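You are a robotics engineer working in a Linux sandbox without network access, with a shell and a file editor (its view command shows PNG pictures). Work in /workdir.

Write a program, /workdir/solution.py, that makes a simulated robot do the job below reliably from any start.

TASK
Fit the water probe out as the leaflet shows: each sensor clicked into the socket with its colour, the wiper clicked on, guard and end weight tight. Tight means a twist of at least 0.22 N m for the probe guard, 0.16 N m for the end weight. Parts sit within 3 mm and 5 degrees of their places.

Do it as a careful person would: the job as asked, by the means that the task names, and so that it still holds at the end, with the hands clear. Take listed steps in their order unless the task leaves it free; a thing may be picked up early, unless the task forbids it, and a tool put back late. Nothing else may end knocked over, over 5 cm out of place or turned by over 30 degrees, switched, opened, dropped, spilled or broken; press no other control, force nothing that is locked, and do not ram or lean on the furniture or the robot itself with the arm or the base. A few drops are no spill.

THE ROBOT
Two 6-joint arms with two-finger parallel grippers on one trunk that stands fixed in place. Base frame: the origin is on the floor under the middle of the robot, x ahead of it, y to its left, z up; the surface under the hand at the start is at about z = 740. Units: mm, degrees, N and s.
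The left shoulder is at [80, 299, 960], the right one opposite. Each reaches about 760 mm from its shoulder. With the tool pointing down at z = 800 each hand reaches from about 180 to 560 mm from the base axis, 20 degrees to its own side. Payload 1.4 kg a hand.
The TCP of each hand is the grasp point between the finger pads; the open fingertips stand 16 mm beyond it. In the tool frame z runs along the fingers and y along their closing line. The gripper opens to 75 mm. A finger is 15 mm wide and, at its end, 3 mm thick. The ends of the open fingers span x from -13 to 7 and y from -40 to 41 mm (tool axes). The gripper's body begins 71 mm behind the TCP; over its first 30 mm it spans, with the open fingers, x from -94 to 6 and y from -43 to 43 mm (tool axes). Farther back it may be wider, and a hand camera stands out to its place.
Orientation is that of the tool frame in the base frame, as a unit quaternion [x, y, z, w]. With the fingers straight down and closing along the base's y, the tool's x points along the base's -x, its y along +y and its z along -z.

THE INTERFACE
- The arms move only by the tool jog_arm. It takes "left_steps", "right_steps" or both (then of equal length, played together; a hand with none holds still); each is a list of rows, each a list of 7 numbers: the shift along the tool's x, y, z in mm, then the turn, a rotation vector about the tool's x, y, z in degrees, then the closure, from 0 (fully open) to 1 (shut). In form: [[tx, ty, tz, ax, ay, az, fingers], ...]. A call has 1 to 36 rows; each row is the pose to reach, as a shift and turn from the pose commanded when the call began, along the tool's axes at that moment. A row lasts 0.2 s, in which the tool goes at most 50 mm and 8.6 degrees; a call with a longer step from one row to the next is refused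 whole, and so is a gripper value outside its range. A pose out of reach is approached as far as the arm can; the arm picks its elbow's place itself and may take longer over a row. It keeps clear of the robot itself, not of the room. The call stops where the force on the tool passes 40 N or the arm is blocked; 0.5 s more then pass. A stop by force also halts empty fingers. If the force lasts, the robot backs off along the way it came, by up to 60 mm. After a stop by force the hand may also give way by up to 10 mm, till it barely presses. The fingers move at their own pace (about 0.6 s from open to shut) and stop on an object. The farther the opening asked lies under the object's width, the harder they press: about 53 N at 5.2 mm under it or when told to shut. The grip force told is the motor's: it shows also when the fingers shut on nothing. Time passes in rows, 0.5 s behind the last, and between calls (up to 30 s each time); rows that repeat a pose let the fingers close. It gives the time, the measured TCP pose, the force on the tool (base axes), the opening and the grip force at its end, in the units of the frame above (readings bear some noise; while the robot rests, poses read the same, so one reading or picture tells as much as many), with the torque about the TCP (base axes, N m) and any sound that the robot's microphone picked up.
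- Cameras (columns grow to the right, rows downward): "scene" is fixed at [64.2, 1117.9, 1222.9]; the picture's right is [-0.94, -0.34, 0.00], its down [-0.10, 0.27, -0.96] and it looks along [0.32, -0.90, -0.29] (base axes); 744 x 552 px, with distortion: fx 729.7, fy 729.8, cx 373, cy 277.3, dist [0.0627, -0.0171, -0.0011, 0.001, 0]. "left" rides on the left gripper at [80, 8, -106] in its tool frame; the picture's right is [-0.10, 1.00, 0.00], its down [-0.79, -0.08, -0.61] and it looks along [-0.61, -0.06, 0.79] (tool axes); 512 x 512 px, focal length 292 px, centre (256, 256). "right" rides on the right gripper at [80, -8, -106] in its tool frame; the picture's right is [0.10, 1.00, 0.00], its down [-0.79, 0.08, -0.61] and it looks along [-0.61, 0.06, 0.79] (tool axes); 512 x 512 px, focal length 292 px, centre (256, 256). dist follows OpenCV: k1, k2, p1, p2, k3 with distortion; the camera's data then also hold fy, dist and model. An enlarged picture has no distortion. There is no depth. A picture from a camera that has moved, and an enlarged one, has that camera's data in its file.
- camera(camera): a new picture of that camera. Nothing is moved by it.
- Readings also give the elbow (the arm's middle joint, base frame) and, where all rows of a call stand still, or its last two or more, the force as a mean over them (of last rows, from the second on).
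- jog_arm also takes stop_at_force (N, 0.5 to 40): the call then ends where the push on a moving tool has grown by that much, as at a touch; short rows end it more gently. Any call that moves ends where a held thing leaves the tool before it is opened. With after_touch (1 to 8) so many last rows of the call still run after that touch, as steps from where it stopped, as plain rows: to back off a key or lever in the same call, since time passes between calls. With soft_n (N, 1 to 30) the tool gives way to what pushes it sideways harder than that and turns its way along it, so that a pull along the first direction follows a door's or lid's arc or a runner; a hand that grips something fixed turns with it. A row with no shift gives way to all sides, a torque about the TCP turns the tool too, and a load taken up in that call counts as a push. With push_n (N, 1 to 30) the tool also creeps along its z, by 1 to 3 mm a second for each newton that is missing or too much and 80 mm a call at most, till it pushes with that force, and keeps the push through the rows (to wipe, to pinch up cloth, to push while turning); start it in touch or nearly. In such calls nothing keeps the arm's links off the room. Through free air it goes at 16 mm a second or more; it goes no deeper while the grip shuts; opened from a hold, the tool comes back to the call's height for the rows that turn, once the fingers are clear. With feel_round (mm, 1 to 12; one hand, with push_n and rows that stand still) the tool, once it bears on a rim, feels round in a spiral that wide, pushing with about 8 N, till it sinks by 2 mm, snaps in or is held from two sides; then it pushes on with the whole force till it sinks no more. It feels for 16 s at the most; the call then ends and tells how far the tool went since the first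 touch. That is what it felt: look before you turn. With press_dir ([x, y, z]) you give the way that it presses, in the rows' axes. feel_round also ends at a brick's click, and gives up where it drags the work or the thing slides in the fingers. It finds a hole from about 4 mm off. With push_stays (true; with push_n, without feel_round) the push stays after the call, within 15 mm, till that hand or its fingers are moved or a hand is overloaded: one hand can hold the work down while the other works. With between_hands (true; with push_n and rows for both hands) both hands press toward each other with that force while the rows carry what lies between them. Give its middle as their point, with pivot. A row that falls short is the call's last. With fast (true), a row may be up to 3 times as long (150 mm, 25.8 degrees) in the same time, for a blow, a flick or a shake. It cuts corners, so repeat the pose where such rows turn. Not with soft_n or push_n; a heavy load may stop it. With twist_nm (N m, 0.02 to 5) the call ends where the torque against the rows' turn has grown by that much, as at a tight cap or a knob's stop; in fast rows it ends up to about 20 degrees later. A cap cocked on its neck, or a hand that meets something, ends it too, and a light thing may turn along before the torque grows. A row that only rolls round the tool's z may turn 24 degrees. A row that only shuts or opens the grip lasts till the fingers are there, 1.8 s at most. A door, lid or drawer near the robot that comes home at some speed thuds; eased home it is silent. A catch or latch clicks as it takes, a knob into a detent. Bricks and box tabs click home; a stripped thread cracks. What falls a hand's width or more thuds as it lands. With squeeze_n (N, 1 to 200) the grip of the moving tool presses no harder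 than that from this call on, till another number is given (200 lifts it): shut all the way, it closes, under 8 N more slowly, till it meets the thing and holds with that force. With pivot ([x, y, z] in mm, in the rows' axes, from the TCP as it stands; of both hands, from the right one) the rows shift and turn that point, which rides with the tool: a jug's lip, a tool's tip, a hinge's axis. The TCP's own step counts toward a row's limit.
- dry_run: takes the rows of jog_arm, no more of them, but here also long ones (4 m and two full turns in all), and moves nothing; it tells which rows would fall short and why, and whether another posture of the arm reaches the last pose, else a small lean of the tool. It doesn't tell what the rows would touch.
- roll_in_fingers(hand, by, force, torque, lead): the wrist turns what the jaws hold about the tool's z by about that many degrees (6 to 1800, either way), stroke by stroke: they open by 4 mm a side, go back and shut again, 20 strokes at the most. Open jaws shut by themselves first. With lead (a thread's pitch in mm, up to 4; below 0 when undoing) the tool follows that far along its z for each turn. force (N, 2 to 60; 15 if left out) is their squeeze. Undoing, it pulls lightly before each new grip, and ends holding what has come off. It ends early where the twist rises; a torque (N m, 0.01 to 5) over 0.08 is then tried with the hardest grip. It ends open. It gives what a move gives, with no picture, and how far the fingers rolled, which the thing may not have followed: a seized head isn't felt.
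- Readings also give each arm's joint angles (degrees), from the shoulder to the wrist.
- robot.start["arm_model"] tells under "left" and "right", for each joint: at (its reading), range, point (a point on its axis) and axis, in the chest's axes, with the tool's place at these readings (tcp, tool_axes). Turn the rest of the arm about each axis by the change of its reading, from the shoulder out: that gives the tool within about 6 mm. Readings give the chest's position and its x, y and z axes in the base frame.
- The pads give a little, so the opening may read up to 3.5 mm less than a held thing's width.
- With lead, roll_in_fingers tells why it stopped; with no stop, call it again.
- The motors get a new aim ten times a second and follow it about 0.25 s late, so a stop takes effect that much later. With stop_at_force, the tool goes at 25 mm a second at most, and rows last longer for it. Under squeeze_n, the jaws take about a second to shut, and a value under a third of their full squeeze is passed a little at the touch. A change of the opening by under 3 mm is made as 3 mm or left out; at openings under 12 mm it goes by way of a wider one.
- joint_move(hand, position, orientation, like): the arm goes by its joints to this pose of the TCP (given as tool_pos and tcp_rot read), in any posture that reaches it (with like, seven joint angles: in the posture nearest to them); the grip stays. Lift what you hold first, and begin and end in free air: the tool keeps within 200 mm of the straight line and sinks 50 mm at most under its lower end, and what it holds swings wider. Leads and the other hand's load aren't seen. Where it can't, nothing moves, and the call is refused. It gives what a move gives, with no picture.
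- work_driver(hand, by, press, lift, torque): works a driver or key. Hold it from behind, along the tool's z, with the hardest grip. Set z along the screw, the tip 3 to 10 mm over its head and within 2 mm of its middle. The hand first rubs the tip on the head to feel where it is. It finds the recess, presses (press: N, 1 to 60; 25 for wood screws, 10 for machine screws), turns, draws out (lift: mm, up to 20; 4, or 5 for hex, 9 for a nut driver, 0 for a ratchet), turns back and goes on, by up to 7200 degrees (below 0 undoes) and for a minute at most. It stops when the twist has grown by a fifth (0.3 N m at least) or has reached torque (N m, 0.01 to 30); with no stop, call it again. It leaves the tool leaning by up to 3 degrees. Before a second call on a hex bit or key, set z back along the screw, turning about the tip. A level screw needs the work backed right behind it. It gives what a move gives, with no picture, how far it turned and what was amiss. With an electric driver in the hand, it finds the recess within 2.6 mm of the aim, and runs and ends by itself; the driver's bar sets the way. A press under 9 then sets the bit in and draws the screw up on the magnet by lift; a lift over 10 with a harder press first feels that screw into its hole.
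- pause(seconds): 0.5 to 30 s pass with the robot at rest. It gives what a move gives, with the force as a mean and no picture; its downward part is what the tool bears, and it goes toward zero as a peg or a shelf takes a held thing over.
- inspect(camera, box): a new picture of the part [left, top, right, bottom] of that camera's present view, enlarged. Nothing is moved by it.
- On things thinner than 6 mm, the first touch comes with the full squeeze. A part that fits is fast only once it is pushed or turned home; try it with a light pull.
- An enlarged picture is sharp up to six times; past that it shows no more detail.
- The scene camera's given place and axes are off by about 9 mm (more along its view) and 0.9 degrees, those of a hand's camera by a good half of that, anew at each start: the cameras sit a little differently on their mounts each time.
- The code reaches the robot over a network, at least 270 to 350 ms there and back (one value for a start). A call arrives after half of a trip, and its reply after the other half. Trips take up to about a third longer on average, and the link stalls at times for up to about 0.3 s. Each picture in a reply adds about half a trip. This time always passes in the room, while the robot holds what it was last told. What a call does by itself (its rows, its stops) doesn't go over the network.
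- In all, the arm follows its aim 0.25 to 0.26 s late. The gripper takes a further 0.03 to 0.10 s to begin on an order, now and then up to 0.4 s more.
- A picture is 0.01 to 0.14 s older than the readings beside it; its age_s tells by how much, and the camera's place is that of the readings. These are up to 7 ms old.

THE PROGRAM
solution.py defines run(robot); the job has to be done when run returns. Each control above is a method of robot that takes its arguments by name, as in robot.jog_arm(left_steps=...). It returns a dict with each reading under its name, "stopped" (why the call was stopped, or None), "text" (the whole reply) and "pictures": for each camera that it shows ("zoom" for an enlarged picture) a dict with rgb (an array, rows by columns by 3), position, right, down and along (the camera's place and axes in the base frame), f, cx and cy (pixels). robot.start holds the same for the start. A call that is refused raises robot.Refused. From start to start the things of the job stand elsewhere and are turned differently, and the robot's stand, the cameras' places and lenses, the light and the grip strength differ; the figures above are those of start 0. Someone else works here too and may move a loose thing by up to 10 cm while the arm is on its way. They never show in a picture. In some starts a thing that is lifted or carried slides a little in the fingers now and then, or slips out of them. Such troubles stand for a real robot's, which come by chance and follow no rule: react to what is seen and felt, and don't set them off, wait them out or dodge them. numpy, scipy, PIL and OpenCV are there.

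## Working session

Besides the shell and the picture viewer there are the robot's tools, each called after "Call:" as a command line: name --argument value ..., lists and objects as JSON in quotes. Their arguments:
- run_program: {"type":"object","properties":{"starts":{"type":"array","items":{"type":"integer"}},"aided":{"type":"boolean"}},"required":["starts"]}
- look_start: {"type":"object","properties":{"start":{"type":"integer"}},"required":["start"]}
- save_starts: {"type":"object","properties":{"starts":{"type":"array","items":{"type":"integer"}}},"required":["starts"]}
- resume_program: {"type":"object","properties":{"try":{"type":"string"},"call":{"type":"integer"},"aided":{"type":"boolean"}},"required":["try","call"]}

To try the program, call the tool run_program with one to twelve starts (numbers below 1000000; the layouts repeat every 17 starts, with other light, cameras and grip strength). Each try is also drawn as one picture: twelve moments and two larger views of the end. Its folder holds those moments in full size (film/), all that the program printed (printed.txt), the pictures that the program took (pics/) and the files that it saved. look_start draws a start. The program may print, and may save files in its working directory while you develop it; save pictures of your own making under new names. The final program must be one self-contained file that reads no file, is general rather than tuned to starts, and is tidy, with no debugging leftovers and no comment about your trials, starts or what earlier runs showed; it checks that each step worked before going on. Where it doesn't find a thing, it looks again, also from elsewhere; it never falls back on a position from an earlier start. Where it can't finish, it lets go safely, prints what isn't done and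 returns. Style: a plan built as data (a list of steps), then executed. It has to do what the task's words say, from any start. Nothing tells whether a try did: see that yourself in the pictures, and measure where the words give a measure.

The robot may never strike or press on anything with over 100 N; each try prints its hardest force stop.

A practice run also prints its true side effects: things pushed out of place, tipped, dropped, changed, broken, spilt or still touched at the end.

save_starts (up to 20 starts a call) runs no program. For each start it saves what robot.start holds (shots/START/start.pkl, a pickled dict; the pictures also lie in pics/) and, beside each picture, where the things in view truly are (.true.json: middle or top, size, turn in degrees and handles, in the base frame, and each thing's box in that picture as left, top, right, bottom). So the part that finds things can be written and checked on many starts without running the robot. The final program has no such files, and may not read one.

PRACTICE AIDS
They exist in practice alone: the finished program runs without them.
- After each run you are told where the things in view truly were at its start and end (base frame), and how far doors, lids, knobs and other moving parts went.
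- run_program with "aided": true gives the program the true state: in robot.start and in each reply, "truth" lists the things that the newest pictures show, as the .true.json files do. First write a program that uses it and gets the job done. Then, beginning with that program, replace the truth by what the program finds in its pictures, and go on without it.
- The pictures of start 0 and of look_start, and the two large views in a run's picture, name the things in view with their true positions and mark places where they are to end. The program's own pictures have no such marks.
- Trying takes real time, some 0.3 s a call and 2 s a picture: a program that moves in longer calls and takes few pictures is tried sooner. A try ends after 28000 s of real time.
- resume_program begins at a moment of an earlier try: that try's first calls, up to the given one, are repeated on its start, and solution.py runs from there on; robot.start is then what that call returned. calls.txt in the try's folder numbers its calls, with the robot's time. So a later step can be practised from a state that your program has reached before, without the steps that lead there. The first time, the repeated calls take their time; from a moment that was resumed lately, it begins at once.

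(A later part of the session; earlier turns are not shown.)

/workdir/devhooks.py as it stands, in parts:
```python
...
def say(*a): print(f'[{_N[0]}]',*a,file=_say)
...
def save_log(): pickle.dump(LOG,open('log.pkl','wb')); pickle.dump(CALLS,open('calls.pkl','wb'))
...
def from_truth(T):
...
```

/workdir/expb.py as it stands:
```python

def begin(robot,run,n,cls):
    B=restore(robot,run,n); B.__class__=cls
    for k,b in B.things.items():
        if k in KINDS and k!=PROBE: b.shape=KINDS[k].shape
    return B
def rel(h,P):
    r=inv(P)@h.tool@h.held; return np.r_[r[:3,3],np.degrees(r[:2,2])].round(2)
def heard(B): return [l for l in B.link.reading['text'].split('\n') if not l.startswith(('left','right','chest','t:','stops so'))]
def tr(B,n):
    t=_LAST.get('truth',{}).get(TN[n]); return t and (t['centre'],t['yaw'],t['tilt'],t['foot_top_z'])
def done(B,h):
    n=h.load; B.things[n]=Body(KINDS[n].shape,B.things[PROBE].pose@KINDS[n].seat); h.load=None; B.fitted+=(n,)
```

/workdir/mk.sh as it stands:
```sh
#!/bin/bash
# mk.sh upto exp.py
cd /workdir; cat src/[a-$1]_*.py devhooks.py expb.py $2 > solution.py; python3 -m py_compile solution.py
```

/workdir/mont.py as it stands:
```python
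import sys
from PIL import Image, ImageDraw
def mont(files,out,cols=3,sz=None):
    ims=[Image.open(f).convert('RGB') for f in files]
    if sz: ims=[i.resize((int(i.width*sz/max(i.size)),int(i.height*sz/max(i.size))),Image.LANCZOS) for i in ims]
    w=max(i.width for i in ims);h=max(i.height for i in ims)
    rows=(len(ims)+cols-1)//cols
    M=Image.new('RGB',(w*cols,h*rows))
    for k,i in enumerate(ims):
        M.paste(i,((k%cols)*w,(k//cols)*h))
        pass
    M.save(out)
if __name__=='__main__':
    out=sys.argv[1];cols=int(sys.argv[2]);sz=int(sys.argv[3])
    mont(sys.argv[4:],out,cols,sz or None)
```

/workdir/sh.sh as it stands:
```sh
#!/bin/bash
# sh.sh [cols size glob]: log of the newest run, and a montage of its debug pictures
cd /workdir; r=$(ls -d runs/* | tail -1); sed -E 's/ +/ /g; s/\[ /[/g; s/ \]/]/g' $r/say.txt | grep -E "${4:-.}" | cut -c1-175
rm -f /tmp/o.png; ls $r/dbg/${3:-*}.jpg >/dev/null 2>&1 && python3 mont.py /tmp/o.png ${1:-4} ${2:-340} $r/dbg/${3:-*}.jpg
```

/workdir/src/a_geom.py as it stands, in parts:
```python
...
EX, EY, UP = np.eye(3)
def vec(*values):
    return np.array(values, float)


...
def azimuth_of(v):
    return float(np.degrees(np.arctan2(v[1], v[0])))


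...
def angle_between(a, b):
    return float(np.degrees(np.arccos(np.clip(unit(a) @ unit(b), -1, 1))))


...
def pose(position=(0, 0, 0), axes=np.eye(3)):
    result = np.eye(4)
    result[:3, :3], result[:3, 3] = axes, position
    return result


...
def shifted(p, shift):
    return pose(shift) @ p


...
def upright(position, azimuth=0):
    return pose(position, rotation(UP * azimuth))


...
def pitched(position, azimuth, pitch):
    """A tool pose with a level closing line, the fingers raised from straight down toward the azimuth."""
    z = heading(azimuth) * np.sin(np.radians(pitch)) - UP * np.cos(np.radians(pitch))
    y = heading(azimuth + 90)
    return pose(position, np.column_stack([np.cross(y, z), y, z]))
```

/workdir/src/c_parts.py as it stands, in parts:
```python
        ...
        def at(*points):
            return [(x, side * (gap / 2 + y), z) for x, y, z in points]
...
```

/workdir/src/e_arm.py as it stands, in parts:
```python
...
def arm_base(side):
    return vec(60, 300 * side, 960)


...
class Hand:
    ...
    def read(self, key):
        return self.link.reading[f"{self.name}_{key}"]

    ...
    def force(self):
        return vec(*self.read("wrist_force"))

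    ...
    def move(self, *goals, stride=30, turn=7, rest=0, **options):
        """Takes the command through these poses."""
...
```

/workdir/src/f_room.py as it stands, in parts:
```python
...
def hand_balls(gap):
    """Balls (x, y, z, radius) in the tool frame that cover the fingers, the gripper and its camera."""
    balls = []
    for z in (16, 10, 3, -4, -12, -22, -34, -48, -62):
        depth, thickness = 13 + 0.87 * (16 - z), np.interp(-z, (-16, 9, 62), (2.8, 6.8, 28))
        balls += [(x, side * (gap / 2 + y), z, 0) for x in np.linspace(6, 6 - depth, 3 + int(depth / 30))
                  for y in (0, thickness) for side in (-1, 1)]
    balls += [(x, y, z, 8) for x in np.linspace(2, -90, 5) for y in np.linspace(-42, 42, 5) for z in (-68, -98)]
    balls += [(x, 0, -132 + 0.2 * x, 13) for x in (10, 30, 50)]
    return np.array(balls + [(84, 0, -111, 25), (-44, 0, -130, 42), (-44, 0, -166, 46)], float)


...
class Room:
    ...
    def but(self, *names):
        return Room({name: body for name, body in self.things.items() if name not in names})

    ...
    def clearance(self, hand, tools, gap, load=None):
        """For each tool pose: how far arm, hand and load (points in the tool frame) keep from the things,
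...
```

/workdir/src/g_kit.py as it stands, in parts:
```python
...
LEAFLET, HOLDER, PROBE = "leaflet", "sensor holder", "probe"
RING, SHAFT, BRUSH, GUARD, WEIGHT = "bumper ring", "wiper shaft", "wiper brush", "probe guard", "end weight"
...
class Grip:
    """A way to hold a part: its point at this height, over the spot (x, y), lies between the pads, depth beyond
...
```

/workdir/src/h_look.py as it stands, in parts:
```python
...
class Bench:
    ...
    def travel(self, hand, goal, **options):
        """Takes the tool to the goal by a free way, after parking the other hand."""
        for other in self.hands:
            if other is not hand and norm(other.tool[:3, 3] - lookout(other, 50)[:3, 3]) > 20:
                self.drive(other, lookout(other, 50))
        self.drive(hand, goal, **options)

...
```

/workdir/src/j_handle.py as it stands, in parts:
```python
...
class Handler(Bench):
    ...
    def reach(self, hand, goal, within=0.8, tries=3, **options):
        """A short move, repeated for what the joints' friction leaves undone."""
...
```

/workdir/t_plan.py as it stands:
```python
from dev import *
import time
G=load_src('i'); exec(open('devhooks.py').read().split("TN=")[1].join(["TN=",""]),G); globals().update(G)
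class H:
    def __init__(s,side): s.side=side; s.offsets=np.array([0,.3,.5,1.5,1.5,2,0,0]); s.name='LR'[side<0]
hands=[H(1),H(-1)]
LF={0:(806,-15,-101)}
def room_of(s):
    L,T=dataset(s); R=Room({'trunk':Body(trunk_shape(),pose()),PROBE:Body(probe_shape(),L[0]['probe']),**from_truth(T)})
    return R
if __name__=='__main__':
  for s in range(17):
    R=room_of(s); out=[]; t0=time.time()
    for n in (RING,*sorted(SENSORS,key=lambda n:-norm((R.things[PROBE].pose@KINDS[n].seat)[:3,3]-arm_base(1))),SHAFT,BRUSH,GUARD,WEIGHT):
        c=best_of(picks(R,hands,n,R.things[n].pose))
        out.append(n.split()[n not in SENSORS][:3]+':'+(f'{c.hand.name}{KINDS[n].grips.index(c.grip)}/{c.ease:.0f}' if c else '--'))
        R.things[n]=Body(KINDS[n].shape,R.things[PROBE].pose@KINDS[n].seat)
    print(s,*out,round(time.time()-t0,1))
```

```bash
cd /workdir && ./sh.sh 4 340 '*_w' 'PITCH|Error|REFU|Trouble'
```

```text
[31] PITCH 30 29.9 z 69.2 tip 16.9 cam -54.4 [-0.4 -0.8 -2.] [0.05, -0.04, -0.02] stopped in row 3 (right hand): the force on the tool changed by as much as was asked; the com
[35] PITCH 52 52.1 z 54.1 tip 14.6 cam -1.8 [2.3 0.2 -1.9] [-0.06, -0.04, 0.01] stopped in row 9 (right hand): the force on the tool changed by as much as was asked; the comma
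[41] PITCH 56 55.8 z 62.7 tip 14.0 cam 7.1 [0. 0.2 -1.8] [0.02, 0.02, -0.01] stopped in row 6 (right hand): the force on the tool changed by as much as was asked; the commande
[45] PITCH 60 60.1 z 62.1 tip 13.2 cam 17.4 [1.9 0.9 -1.4] [-0.01, -0.02, -0.01] stopped in row 6 (right hand): the force on the tool changed by as much as was asked; the comm
[50] PITCH 70 70.0 z 73.4 tip 11.1 cam 41.0 [1.2 0.4 -1.4] [0.02, -0.01, 0.03] stopped in row 2 (right hand): the force on the tool changed by as much as was asked; the comman
```

```bash
cd /workdir && cat > exp20.py <<'E'
def run(robot):
    B=begin(robot,'013_start17',26,Handler)
    try:
        B.things.update(from_truth(pickle.load(open('/workdir/runs/013_start17/log.pkl','rb'))[-1]['T']))
        h=B.hands[1]; h.closure=1
        for p,z0 in ((30,32),(56,40),(62,52),(72,76)):
            g=pitched(vec(560,-150,740+85),17,p)
            B.travel(h,g); B.reach(h,shifted(g,(z0-85)*UP))
            h.aim=h.tool; out=[]
            for k in range(12):
                st=h.move(shifted(h.aim,-4*UP),stride=3)
                t=h.tool; pp=angle_between(t[:3,2],-UP); out.append((round(h.aim[2,3]-740),round(t[2,3]-740,1),round(pp,1),h.force[2]))
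                if t[2,3]-h.aim[2,3]>8: break
            say('PITCH',p,'tip',round(16*np.cos(np.radians(p))+6*np.sin(np.radians(p)),1),'cam',round(84*np.sin(np.radians(p))-111*np.cos(np.radians(p)),1)); print(*[tuple(map(float,o)) for o in out],file=_say)
            h.move(shifted(h.aim,50*UP))
    except Exception: say(traceback.format_exc())
    save_log()
E
./mk.sh j exp20.py
```

```text
(no output)
```

Call:
resume_program --try "013_start17" --call 26 --aided true

```text
start 17: the program ran to its end; ended at 120 s after 60 calls; force stops 6, the hardest at 49 N; side effects: none; picture: runs/034_start17/film.png
truly, at the start (base frame, mm): bumper ring middle [564.0, 150.0, 745.0], turned 98.0 degrees; green oxygen sensor middle [425.0, 318.0, 783.0], turned -117.0 degrees; blue acidity sensor middle [409.0, 286.0, 783.0], turned -117.0 degrees; yellow turbidity sensor middle [392.0, 254.0, 783.0], turned -117.0 degrees; red conductivity sensor middle [376.0, 222.0, 783.0], turned -117.0 degrees; wiper shaft middle [360.0, 190.0, 795.0], turned -117.0 degrees; wiper brush middle [338.0, 148.0, 780.0], turned -117.0 degrees; probe guard middle [498.0, -343.0, 769.0], turned -101.0 degrees; end weight middle [432.0, -19.0, 750.0], turned 49.0 degrees; sensor holder middle [382.0, 234.0, 765.0], turned -117.0 degrees; funnel lid middle [535.0, 505.0, 753.0], turned -90.0 degrees; silicone bung middle [470.0, 565.0, 753.0], turned -90.0 degrees
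truly, at the end (base frame, mm): bumper ring middle [564.0, 150.0, 745.0], turned 98.0 degrees; green oxygen sensor middle [425.0, 318.0, 783.0], turned -117.0 degrees; blue acidity sensor middle [409.0, 286.0, 783.0], turned -117.0 degrees; yellow turbidity sensor middle [392.0, 254.0, 783.0], turned -117.0 degrees; red conductivity sensor middle [376.0, 222.0, 783.0], turned -117.0 degrees; wiper shaft middle [360.0, 190.0, 795.0], turned -117.0 degrees; wiper brush middle [338.0, 148.0, 780.0], turned -117.0 degrees; probe guard middle [498.0, -343.0, 769.0], turned -101.0 degrees; end weight middle [432.0, -19.0, 750.0], turned 49.0 degrees; probe leaflet middle [806.0, -15.0, 873.0], turned -101.0 degrees; sensor holder middle [382.0, 234.0, 765.0], turned -117.0 degrees; silicone bung middle [470.0, 565.0, 753.0], turned -90.0 degrees
```

```bash
cd /workdir && grep -E 'PITCH|^\(|Error' $(ls -d runs/* | tail -1)/say.txt
```

```text
[36] PITCH 30 tip 16.9 cam -54.1
(28.0, 27.7, 29.4, 0.8) (24.0, 22.7, 29.3, 2.0) (20.0, 19.6, 29.4, 0.7) (16.0, 16.7, 29.3, 3.0) (12.0, 16.0, 29.3, 9.6) (8.0, 14.7, 29.2, 17.0) (4.0, 14.0, 29.2, 20.0)
[53] PITCH 56 tip 13.9 cam 7.6
(36.0, 36.9, 55.7, 1.5) (32.0, 32.6, 55.5, 1.1) (28.0, 28.5, 55.5, 2.3) (24.0, 24.2, 55.7, 3.4) (20.0, 20.0, 55.5, 2.2) (16.0, 16.7, 55.6, 1.8) (12.0, 13.9, 55.6, 9.3) (8.0, 12.3, 55.5, 22.3) (4.0, 11.2, 55.3, 33.0) (14.0, 13.9, 55.4, 5.3) (10.0, 12.7, 55.4, 18.6) (6.0, 11.4, 55.3, 30.6)
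[69] PITCH 62 tip 12.8 cam 22.1
(49.0, 47.5, 61.8, 2.1) (45.0, 43.8, 61.7, 1.1) (41.0, 39.0, 61.7, 1.6) (37.0, 35.4, 61.8, 3.9) (33.0, 31.6, 61.8, 1.9) (29.0, 30.2, 61.6, 17.3) (25.0, 27.9, 61.1, 28.8) (21.0, 24.5, 60.7, 36.7) (28.0, 27.7, 60.7, 15.9) (24.0, 26.0, 60.6, 28.7) (27.0, 27.0, 60.5, 10.3) (23.0, 26.0, 60.5, 24.8)
[85] PITCH 72 tip 10.7 cam 45.6
(72.0, 73.3, 72.1, 2.7) (68.0, 68.5, 72.1, 2.3) (64.0, 65.5, 72.1, 4.2) (60.0, 61.8, 72.1, 1.9) (56.0, 58.6, 72.1, 9.6) (52.0, 56.6, 71.7, 28.7) (58.0, 57.6, 71.7, 6.5) (54.0, 56.1, 71.7, 26.1) (57.0, 57.0, 71.4, 6.2) (53.0, 55.9, 71.4, 25.4) (56.0, 56.5, 71.3, 7.5) (52.0, 55.1, 71.3, 28.7)
```

```bash
cd /workdir && python3 - <<'E'
s=open('src/f_room.py').read()
s=s.replace('''[(84, 0, -111, 25), (-44, 0, -130, 42), (-44, 0, -166, 46)], float)''','''[(84, 0, -111, 13), (-44, 0, -130, 42), (-44, 0, -166, 46)], float)''')
s=s.replace('''    balls += [(x, 0, -132 + 0.2 * x, 13) for x in (10, 30, 50)]
''','''    balls += [(x, 0, -132 + 0.2 * x, 13) for x in (10, 30, 50)]
    balls += [(x, y, z, 9) for x, z in ((95, -123), (82, -109), (70, -120)) for y in (-20, 20)]
''')
open('src/f_room.py','w').write(s)
E
cat > t_ring.py <<'E'
from t_plan import *
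for s in (6,11):
    R=room_of(s); at=R.things[RING].pose; print(s,at[:3,3],R.things[PROBE].pose[:3,3])
    for h in hands:
        base=azimuth_of(at[:3,3]-arm_base(h.side))
        for p in (45,50,54):
            for side in (-1,1):
                g=Grip(11.3,p,22,spot=(0,side*27.6))
                for da in (0,):
                    t=upright(at[:3,3],base+da)@g.tool
                    print(h.name,p,side,[np.round(x,1) for x in R.but(RING).clearance(h,[t,shifted(t,30*UP),shifted(t,60*UP)],22)],R.clearance(h,t,22)[0].round(1))
E
python3 t_ring.py
```

```text
6 [664.   9. 740.] [550.68 -38.05 850.  ]
L 45 -1 [array([-10.2,   0.3,  11.1]), array([ 4.6, 34.6, 64.6]), array([11.3, 10.2,  6.9])] [-10.2]
L 45 1 [array([12. , 33.2, 39.9]), array([ 4.6, 34.6, 64.6]), array([11.3, 10.2,  6.9])] [7.9]
L 50 -1 [array([-12.1,  -6.8,   5.1]), array([ 4.6, 34.6, 64.6]), array([25.9, 25.7, 24.4])] [-12.1]
L 50 1 [array([10.5, 21. , 35.2]), array([ 4.6, 34.6, 64.6]), array([25.9, 25.7, 24.4])] [7.5]
L 54 -1 [array([-13.8,  -9.3,   0.1]), array([ 3.2, 33.2, 63.2]), array([33.7, 34.1, 33.3])] [-13.8]
L 54 1 [array([10. , 10. , 34.7]), array([ 3.2, 33.2, 63.2]), array([33.7, 34.1, 33.3])] [6.6]
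R 45 -1 [array([-15.4,  53. ,  53. ]), array([ 4.6, 34.6, 64.6]), array([  0. ,  -2. , -16.1])] [-15.4]
R 45 1 [array([-22.9,  53. ,  53. ]), array([ 4.6, 34.6, 64.6]), array([  0. ,  -2. , -16.1])] [-22.9]
R 50 -1 [array([-18. ,  -9.9,  -7.3]), array([ 4.6, 34.6, 64.6]), array([20. , 19.9, 18.3])] [-18.]
R 50 1 [array([-23.9, -16.3, -10.8]), array([ 4.6, 34.6, 64.6]), array([20. , 19.9, 18.3])] [-23.9]
R 54 -1 [array([-16.3,  -9.4,  -9.4]), array([ 3.2, 33.2, 63.2]), array([29. , 29.4, 28.6])] [-16.3]
R 54 1 [array([-23.2, -18.7, -15.1]), array([ 3.2, 33.2, 63.2]), array([29. , 29.4, 28.6])] [-23.2]
11 [686. -13. 740.] [558.54 -41.94 850.  ]
L 45 -1 [array([53., 53., 53.]), array([ 4.6, 34.6, 64.6]), array([-156.6, -163.8, -184.5])] [53.]
L 45 1 [array([53., 53., 53.]), array([ 4.6, 34.6, 64.6]), array([-156.6, -163.8, -184.5])] [53.]
L 50 -1 [array([53., 53., 53.]), array([ 4.6, 34.6, 64.6]), array([-18. , -19.1, -33.7])] [53.]
L 50 1 [array([53., 53., 53.]), array([ 4.6, 34.6, 64.6]), array([-18. , -19.1, -33.7])] [53.]
L 54 -1 [array([-18.1, -12.8,   7.9]), array([ 3.2, 33.2, 63.2]), array([12.3, 12.9, 11.6])] [-18.1]
L 54 1 [array([21.8, 28.3, 43.6]), array([ 3.2, 33.2, 63.2]), array([12.3, 12.9, 11.6])] [6.6]
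R 45 -1 [array([53., 53., 53.]), array([ 4.6, 34.6, 64.6]), array([-67.5, -74.7, -95.4])] [53.]
R 45 1 [array([53., 53., 53.]), array([ 4.6, 34.6, 64.6]), array([-67.5, -74.7, -95.4])] [53.]
R 50 -1 [array([-8. ,  0.1,  0.3]), array([ 4.6, 34.6, 64.6]), array([10.6, 10.4,  8.2])] [-8.]
R 50 1 [array([-30.2, -22.7, -14.5]), array([ 4.6, 34.6, 64.6]), array([10.6, 10.4,  8.2])] [-30.2]
R 54 -1 [array([-7.6, -7.3,  0.5]), array([ 3.2, 33.2, 63.2]), array([22. , 22.5, 21.5])] [-7.6]
R 54 1 [array([-29.3, -24. , -21.8]), array([ 3.2, 33.2, 63.2]), array([22. , 22.5, 21.5])] [-29.3]
```

```bash
cd /workdir && cat calib.py cal_guard.py; cat mont.py; ls runs/029_start17/pics | head -5; ls runs/029_start17/pics | wc -l; python3 -c "
import json;print(json.load(open('runs/029_start17/pics/'+sorted(__import__('os').listdir('runs/029_start17/pics'))[0])))"
```

```text
from dev import *
globals().update(load_src('d'))
from scipy.optimize import least_squares
def calibrate(make,par,free,items,reaches=(1,0.7,0.5,0.4,0.4),sig=None):
    """items: list of (view, pose); the sampling is frozen to that of the first shape."""
    par=dict(par); poses=[p.copy() for v,p in items]
    for reach in reaches:
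        counts=[]; orig=Shape._shares
        def rec(self,l,f):
            r=orig(self,l,f); counts.append(r); return r
        Shape._shares=rec; sh=make(par); Shape._shares=orig
        def build(p):
            it=iter(counts); Shape._shares=lambda s,l,f: next(it); r=make(p); Shape._shares=orig; return r
        J=[];r=[];W=[]
        shs=[build({**par,k:par[k]+0.01}) for k in free]
        for i,(v,_) in enumerate(items):
            b=Body(sh,poses[i]); eye=apply(inv(b.pose),v.eye)
            pts,px,n,c=v.outline(b)
            rows,_=sh.edges(eye); allp=apply(b.pose,rows[:,:3])
            idx=np.array([np.argmin(((allp-p)**2).sum(1)) for p in pts])
            span=max(2,reach*v.f/np.median(v.depth(pts)))
            off,tr=v.match(px,n,c,span)
            Ji=np.zeros((len(pts),len(free)+6*len(items)))
            for k,s2 in enumerate(shs): Ji[:,k]=((v.project(apply(b.pose,s2.edges(eye)[0][idx,:3]))-px)*n).sum(1)/0.01
            for k in range(6):
                d=np.zeros(6);d[k]=0.01
                Ji[:,len(free)+6*i+k]=((v.project(apply(nudged(b.pose,d),rows[idx,:3]))-px)*n).sum(1)/0.01
            J.append(Ji/span);r.append(off/span);W.append(tr)
        J=np.vstack(J);r=np.concatenate(r);W=np.concatenate(W);x=np.zeros(J.shape[1])
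        for w in (1,.5,.3,.2,.2):
            ww=W/(1+((r-J@x)/w)**2)**2
            x=np.linalg.solve(J.T@(J*ww[:,None])+1e-2*np.eye(len(x)),J.T@(ww*r))
        for k,n in enumerate(free): par[n]+=x[k]
        for i in range(len(items)): poses[i]=nudged(poses[i],x[len(free)+6*i:len(free)+6*i+6])
    print({k:round(float(v),2) for k,v in par.items()})
    return par,poses
CUE={k:unit(np.array(v,float)) for k,v in dict(red=(2,-1,-1),blue=(-1,-0.15,1.15),yellow=(1,0.7,-1.7),green=(-1.2,1.6,-0.4),orange=(1,0,-1),dark=(-1,-1,-1),light=(1,1,1)).items()}
from calib import *
D=CUE['dark']
def make(p):
    s=Shape()
    s.flank(p['r'],1,p['z1']-1,D).flank(p['r'],p['z2']+1,p['L']-1,D)
    s.circle(p['r'],0,D,(-1,1)).circle(p['r'],p['z1'],D,(-1,-1)).circle(p['r'],p['z2'],D,(-1,1)).circle(p['r'],p['L'],D,(-1,-1))
    s.circle(p['b0'],0,inner=(1,0)).circle(p['b1'],p['z1'],inner=(1,0)).circle(p['b2'],p['z2'],inner=(1,0)).circle(p['b3'],p['L'],inner=(1,0))
    s.solid(Tube(p['r'],0,p['z1'],bore=max(p['b0'],p['b1']))).solid(Tube(p['r'],p['z2'],p['L'],bore=max(p['b2'],p['b3'])))
    return s
par=dict(r=29,L=132,z1=30,z2=96,b0=25.5,b1=25,b2=25,b3=21)
items=[]
for f,st in [('runs/004_start7/pics/%03d_zoom.png'%k,7) for k in (15,19,23,8)]+[('runs/002_start0/pics/%03d_zoom.png'%k,0) for k in (8,11)]:
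    v=View(load_pic(f)); t=truth(st)['probe guard']; best=None
    for yaw in (t['yaw'],t['yaw']+180):
        b=Body(make(par),pointing(t['centre']-66*heading(yaw),heading(yaw)),slack(20,5))
        b.pose=shifted(b.pose,slide(v,b,35)); fit([v],[b],(8,6,5,4,3,3,2,2,1.5,1)); a=v.agreement(b); print(f,yaw,a)
        if best is None or a>best[0]: best=(a,b.pose)
    items.append((v,best[1]))
par2,poses=calibrate(make,par,[k for k in par if k!='L'],items,(4,4,3,3,2,2,1,1,.7,.5,.4,.4))
ims=[draw(v,[Body(make(par2),p)],g=.55) for (v,_),p in zip(items,poses)]
def mw(p):
    s=Shape(); s.flank(p['r'],p['z0']+1,p['z1']-1).circle(p['r'],p['z0'],inner=(-1,1)).circle(p['r'],p['z1'],facing=-1).circle(p['rt'],21).solid(Tube(p['r'],p['z0'],p['z1'])).solid(Tube(p['rt'],p['z1'],21))
    s.circle(p['rs'],p['zs']).solid(Tube(p['rs'],p['zs'],p['z0']))
    return s
def mr(p):
    O=CUE['orange']
    s=Shape(); s.flank(30,1,p['h']-1,O).circle(30,0,O,(-1,1),facing=1).circle(30,p['h'],O,(-1,-1),facing=-1).circle(p['b'],p['z0'],O,(1,1),facing=-1).circle(p['b'],p['z1'],O,(1,-1),facing=1).circle(p['bt'],p['h'],facing=-1).solid(Tube(30,0,p['h'],bore=p['bt']))
    return s
for mk,par,name,fs,fixed in ((mw,dict(r=27.5,z0=8,z1=19,rt=25.5,rs=19,zs=0),'end weight',[('runs/004_start7/pics/009_zoom.png',7)]+[('runs/002_start0/pics/%03d_zoom.png'%k,0) for k in (6,9,15)],'r'),(mr,dict(h=11,b=25,z0=1,z1=10,bt=26.5),'bumper ring',[('runs/004_start7/pics/001_zoom.png',7),('runs/003_start0/pics/009_left.png',0)],'h')):
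    items=[]
    for f,st in fs:
        v=View(load_pic(f)); t=truth(st)[name]
        b=Body(mk(par),upright([*t['centre'][:2],740]),slack(20,2)); b.pose=shifted(b.pose,slide(v,b,30)); fit([v],[b],(5,4,3,3,2,2,1.5,1)); items.append((v,b.pose))
    par2,poses=calibrate(mk,par,[k for k in par if k!=fixed],items,(2,2,1,1,.7,.5,.4,.4))
    ims+=[draw(v,[Body(mk(par2),p)]) for (v,_),p in zip(items,poses)]
tile(ims,'tmp/a.png',4,480)
import sys
from PIL import Image, ImageDraw
def mont(files,out,cols=3,sz=None):
    ims=[Image.open(f).convert('RGB') for f in files]
    if sz: ims=[i.resize((int(i.width*sz/max(i.size)),int(i.height*sz/max(i.size))),Image.LANCZOS) for i in ims]
    w=max(i.width for i in ims);h=max(i.height for i in ims)
    rows=(len(ims)+cols-1)//cols
    M=Image.new('RGB',(w*cols,h*rows))
    for k,i in enumerate(ims):
        M.paste(i,((k%cols)*w,(k//cols)*h))
        pass
    M.save(out)
if __name__=='__main__':
    out=sys.argv[1];cols=int(sys.argv[2]);sz=int(sys.argv[3])
    mont(sys.argv[4:],out,cols,sz or None)
257_zoom.json
257_zoom.png
260_zoom.json
260_zoom.png
262_zoom.json
18
{'position': [467.6, -105.5, 792.4], 'right': [-0.9112, 0.4025, -0.0879], 'down': [-0.2558, -0.3856, 0.8865], 'along': [0.3228, 0.8303, 0.4543], 'f': 503.8, 'cx': 244.8, 'cy': 179.3, 'age_s': 0.037}
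```

```bash
cd /workdir && for r in 020 022; do grep -E "rel|down|seen|push|back|seating" runs/${r}_start17/say.txt | sed -E 's/ +/ /g; s/\[ /[/g; s/ \]/]/g' | cut -c1-150 | grep -vE "push (4|8|12) " | tail -32; echo; done
```

```text
[119] rel [0.76 0.85 20.16 0.05 0.35]
[120] down [-0.15 1.09 2.09 -0.07 -0.32] [1.5 -0.6 1.]
[121] push 5 [0.23 1. -0.3 -0.15 -0.25] [0.69 0.24 -0. -0.07 -0.32 0.] [-5.9 4.3 8.1] []
[122] push 10 [0.52 1.68 -2.56 -0.46 -0.47] [0.68 -0.06 0. -0.15 -0.25 0.22] [-12.1 7.9 15.3] ['heard: snap']
[125] seen [0.42 0.84 1.1 0.57 1.72]
[142] rel [0.88 0.58 19.68 -0.24 -0.16]
[143] down [0.49 -0.13 2.87 0.17 -0.01] [0.1 -1.2 1.]
[144] push 5 [-0.25 0.61 0.2 0.23 0.11] [-0.14 -0.69 -0. 0.17 -0.01 -0.] [-3.4 2.6 4.2] []
[145] push 10 [0.45 0.21 -1.34 -0.49 0.2] [0.75 -0.09 0. 0.23 0.11 0.41] [-3.3 0.1 13.2] []
[146] push 15 [0.83 -0.64 -3.96 -0.7 0.24] [0.46 0.12 0. -0.49 0.2 0.34] [-7.8 2.7 18.8] ['heard: snap']
[149] seen [0.04 -0.74 -0.28 -0.06 0.84]
[166] rel [-1.68 -0.53 16.32 -0.06 -0.16]
[168] rel [-0.46 0.95 16.61 -0.06 -0.25]
[169] down [-0.74 0.02 2.74 -0.03 0.11] [2. -2. -0.4]
[170] push 5 [-0.36 -0.57 -0.38 -0.14 -0.13] [0.22 0.79 -0. -0.03 0.11 0.] [-5.3 3.5 2.] []
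[171] push 10 [-1.43 -4.7 -1.86 0.01 0.86] [-0.8 0.58 0. -0.14 -0.13 0.33] [1.2 -2. 10.5] []
[172] push 15 [-0.75 -5.9 -3.7 -0.02 0.75] [-3.22 1.39 0. 0.01 0.86 0.51] [-1.7 0.3 15.6] []
[173] push 20 [-1.7 -4.42 -5.35 -0.22 0.48] [-4.62 0.78 0. -0.01 0.75 0.25] [-6.4 5.4 18.3] []
[174] push 25 [0.07 -5.22 -9.06 -0.25 0.48] [-3.59 2.09 0. -0.22 0.48 0.17] [-6.5 4.4 22.9] []
[175] push 30 [-0.13 -1.49 -15.02 -0.57 -0.] [-4.41 0.38 0. -0.25 0.48 -0.08] [-5.5 3.1 25.5] []
[176] push 35 [0.14 -2.02 -18.41 -0.51 0.01] [-1.5 1.1 0. -0.57 0. 0.16] [-6.1 3.3 30.2] []
[177] push 40 [1.6 2.87 -23.37 -0.86 -0.86] [-2.02 0.7 0. -0.51 0.01 0.31] [-10.3 7.5 35.2] ['heard: snap']
[180] seen [-0.86 1.73 -6.98 0.86 -1.02]

[64] seating right 29.771170408007336 0
[68] rel [-0.59 1.48 20.53 -0.07 -0.14]
[70] rel [0.15 0.65 15.48 -0.21 0.01]
[71] down [1.37 -2.27 2.78 -0.49 0.42] [0.2 -0.3 1.7]
[72] seen [0.52 -0.67 3.33 0.16 -0.47]
[76] push 16 [-0.78 -0.51 -4.38 0.88 -0.76] [-0.1 -0.41 0. 0.59 -0.06 -0.39] [-1.1 0.5 13.9] [-0.07, 0.08, 0.02] []
[77] push 20 [-3.13 1.87 -7.59 1.37 -1.53] [-0.41 -0.22 0. 0.81 -0.27 -0.2] [-6.4 -4.6 19.4] [0.31, -0.32, -0.05] ['heard: snap']
[79] back [-1.11 1.88 0.27 1.17 -1.86] [-1.5 -1.9 -3.3]
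[80] seen [-0.49 0.58 -0.53 0.84 -1.1]
[93] seating right 89.77117040800731 11
[97] rel [0.12 -0.79 15.19 -0.85 0.22]
[98] down [-1.12 -0.56 3.3 0.39 -0.2] [9.5 1.2 4.3]
[99] seen [-1.57 -0.83 2.89 0.25 -0.17]
[103] push 16 [0.1 -0.79 -2.65 -0.15 0.82] [-0.5 1.22 0. 0.65 -0.87 0.46] [-5.2 -1.4 11.3] [0.11, -0.09, -0.04] []
[104] push 20 [-0.05 -1.34 -4.59 -0.26 1.29] [-0.3 1.32 0. 0.65 -1.09 0.53] [-0.2 -2.3 18.6] [0.17, -0.16, -0.02] ['heard: snap']
[106] back [-1.53 -0.47 1.89 -0.14 -0.22] [10.6 1.6 1.7]
[107] seen [-3.09 -1.09 0.55 0.74 -0.25]
```

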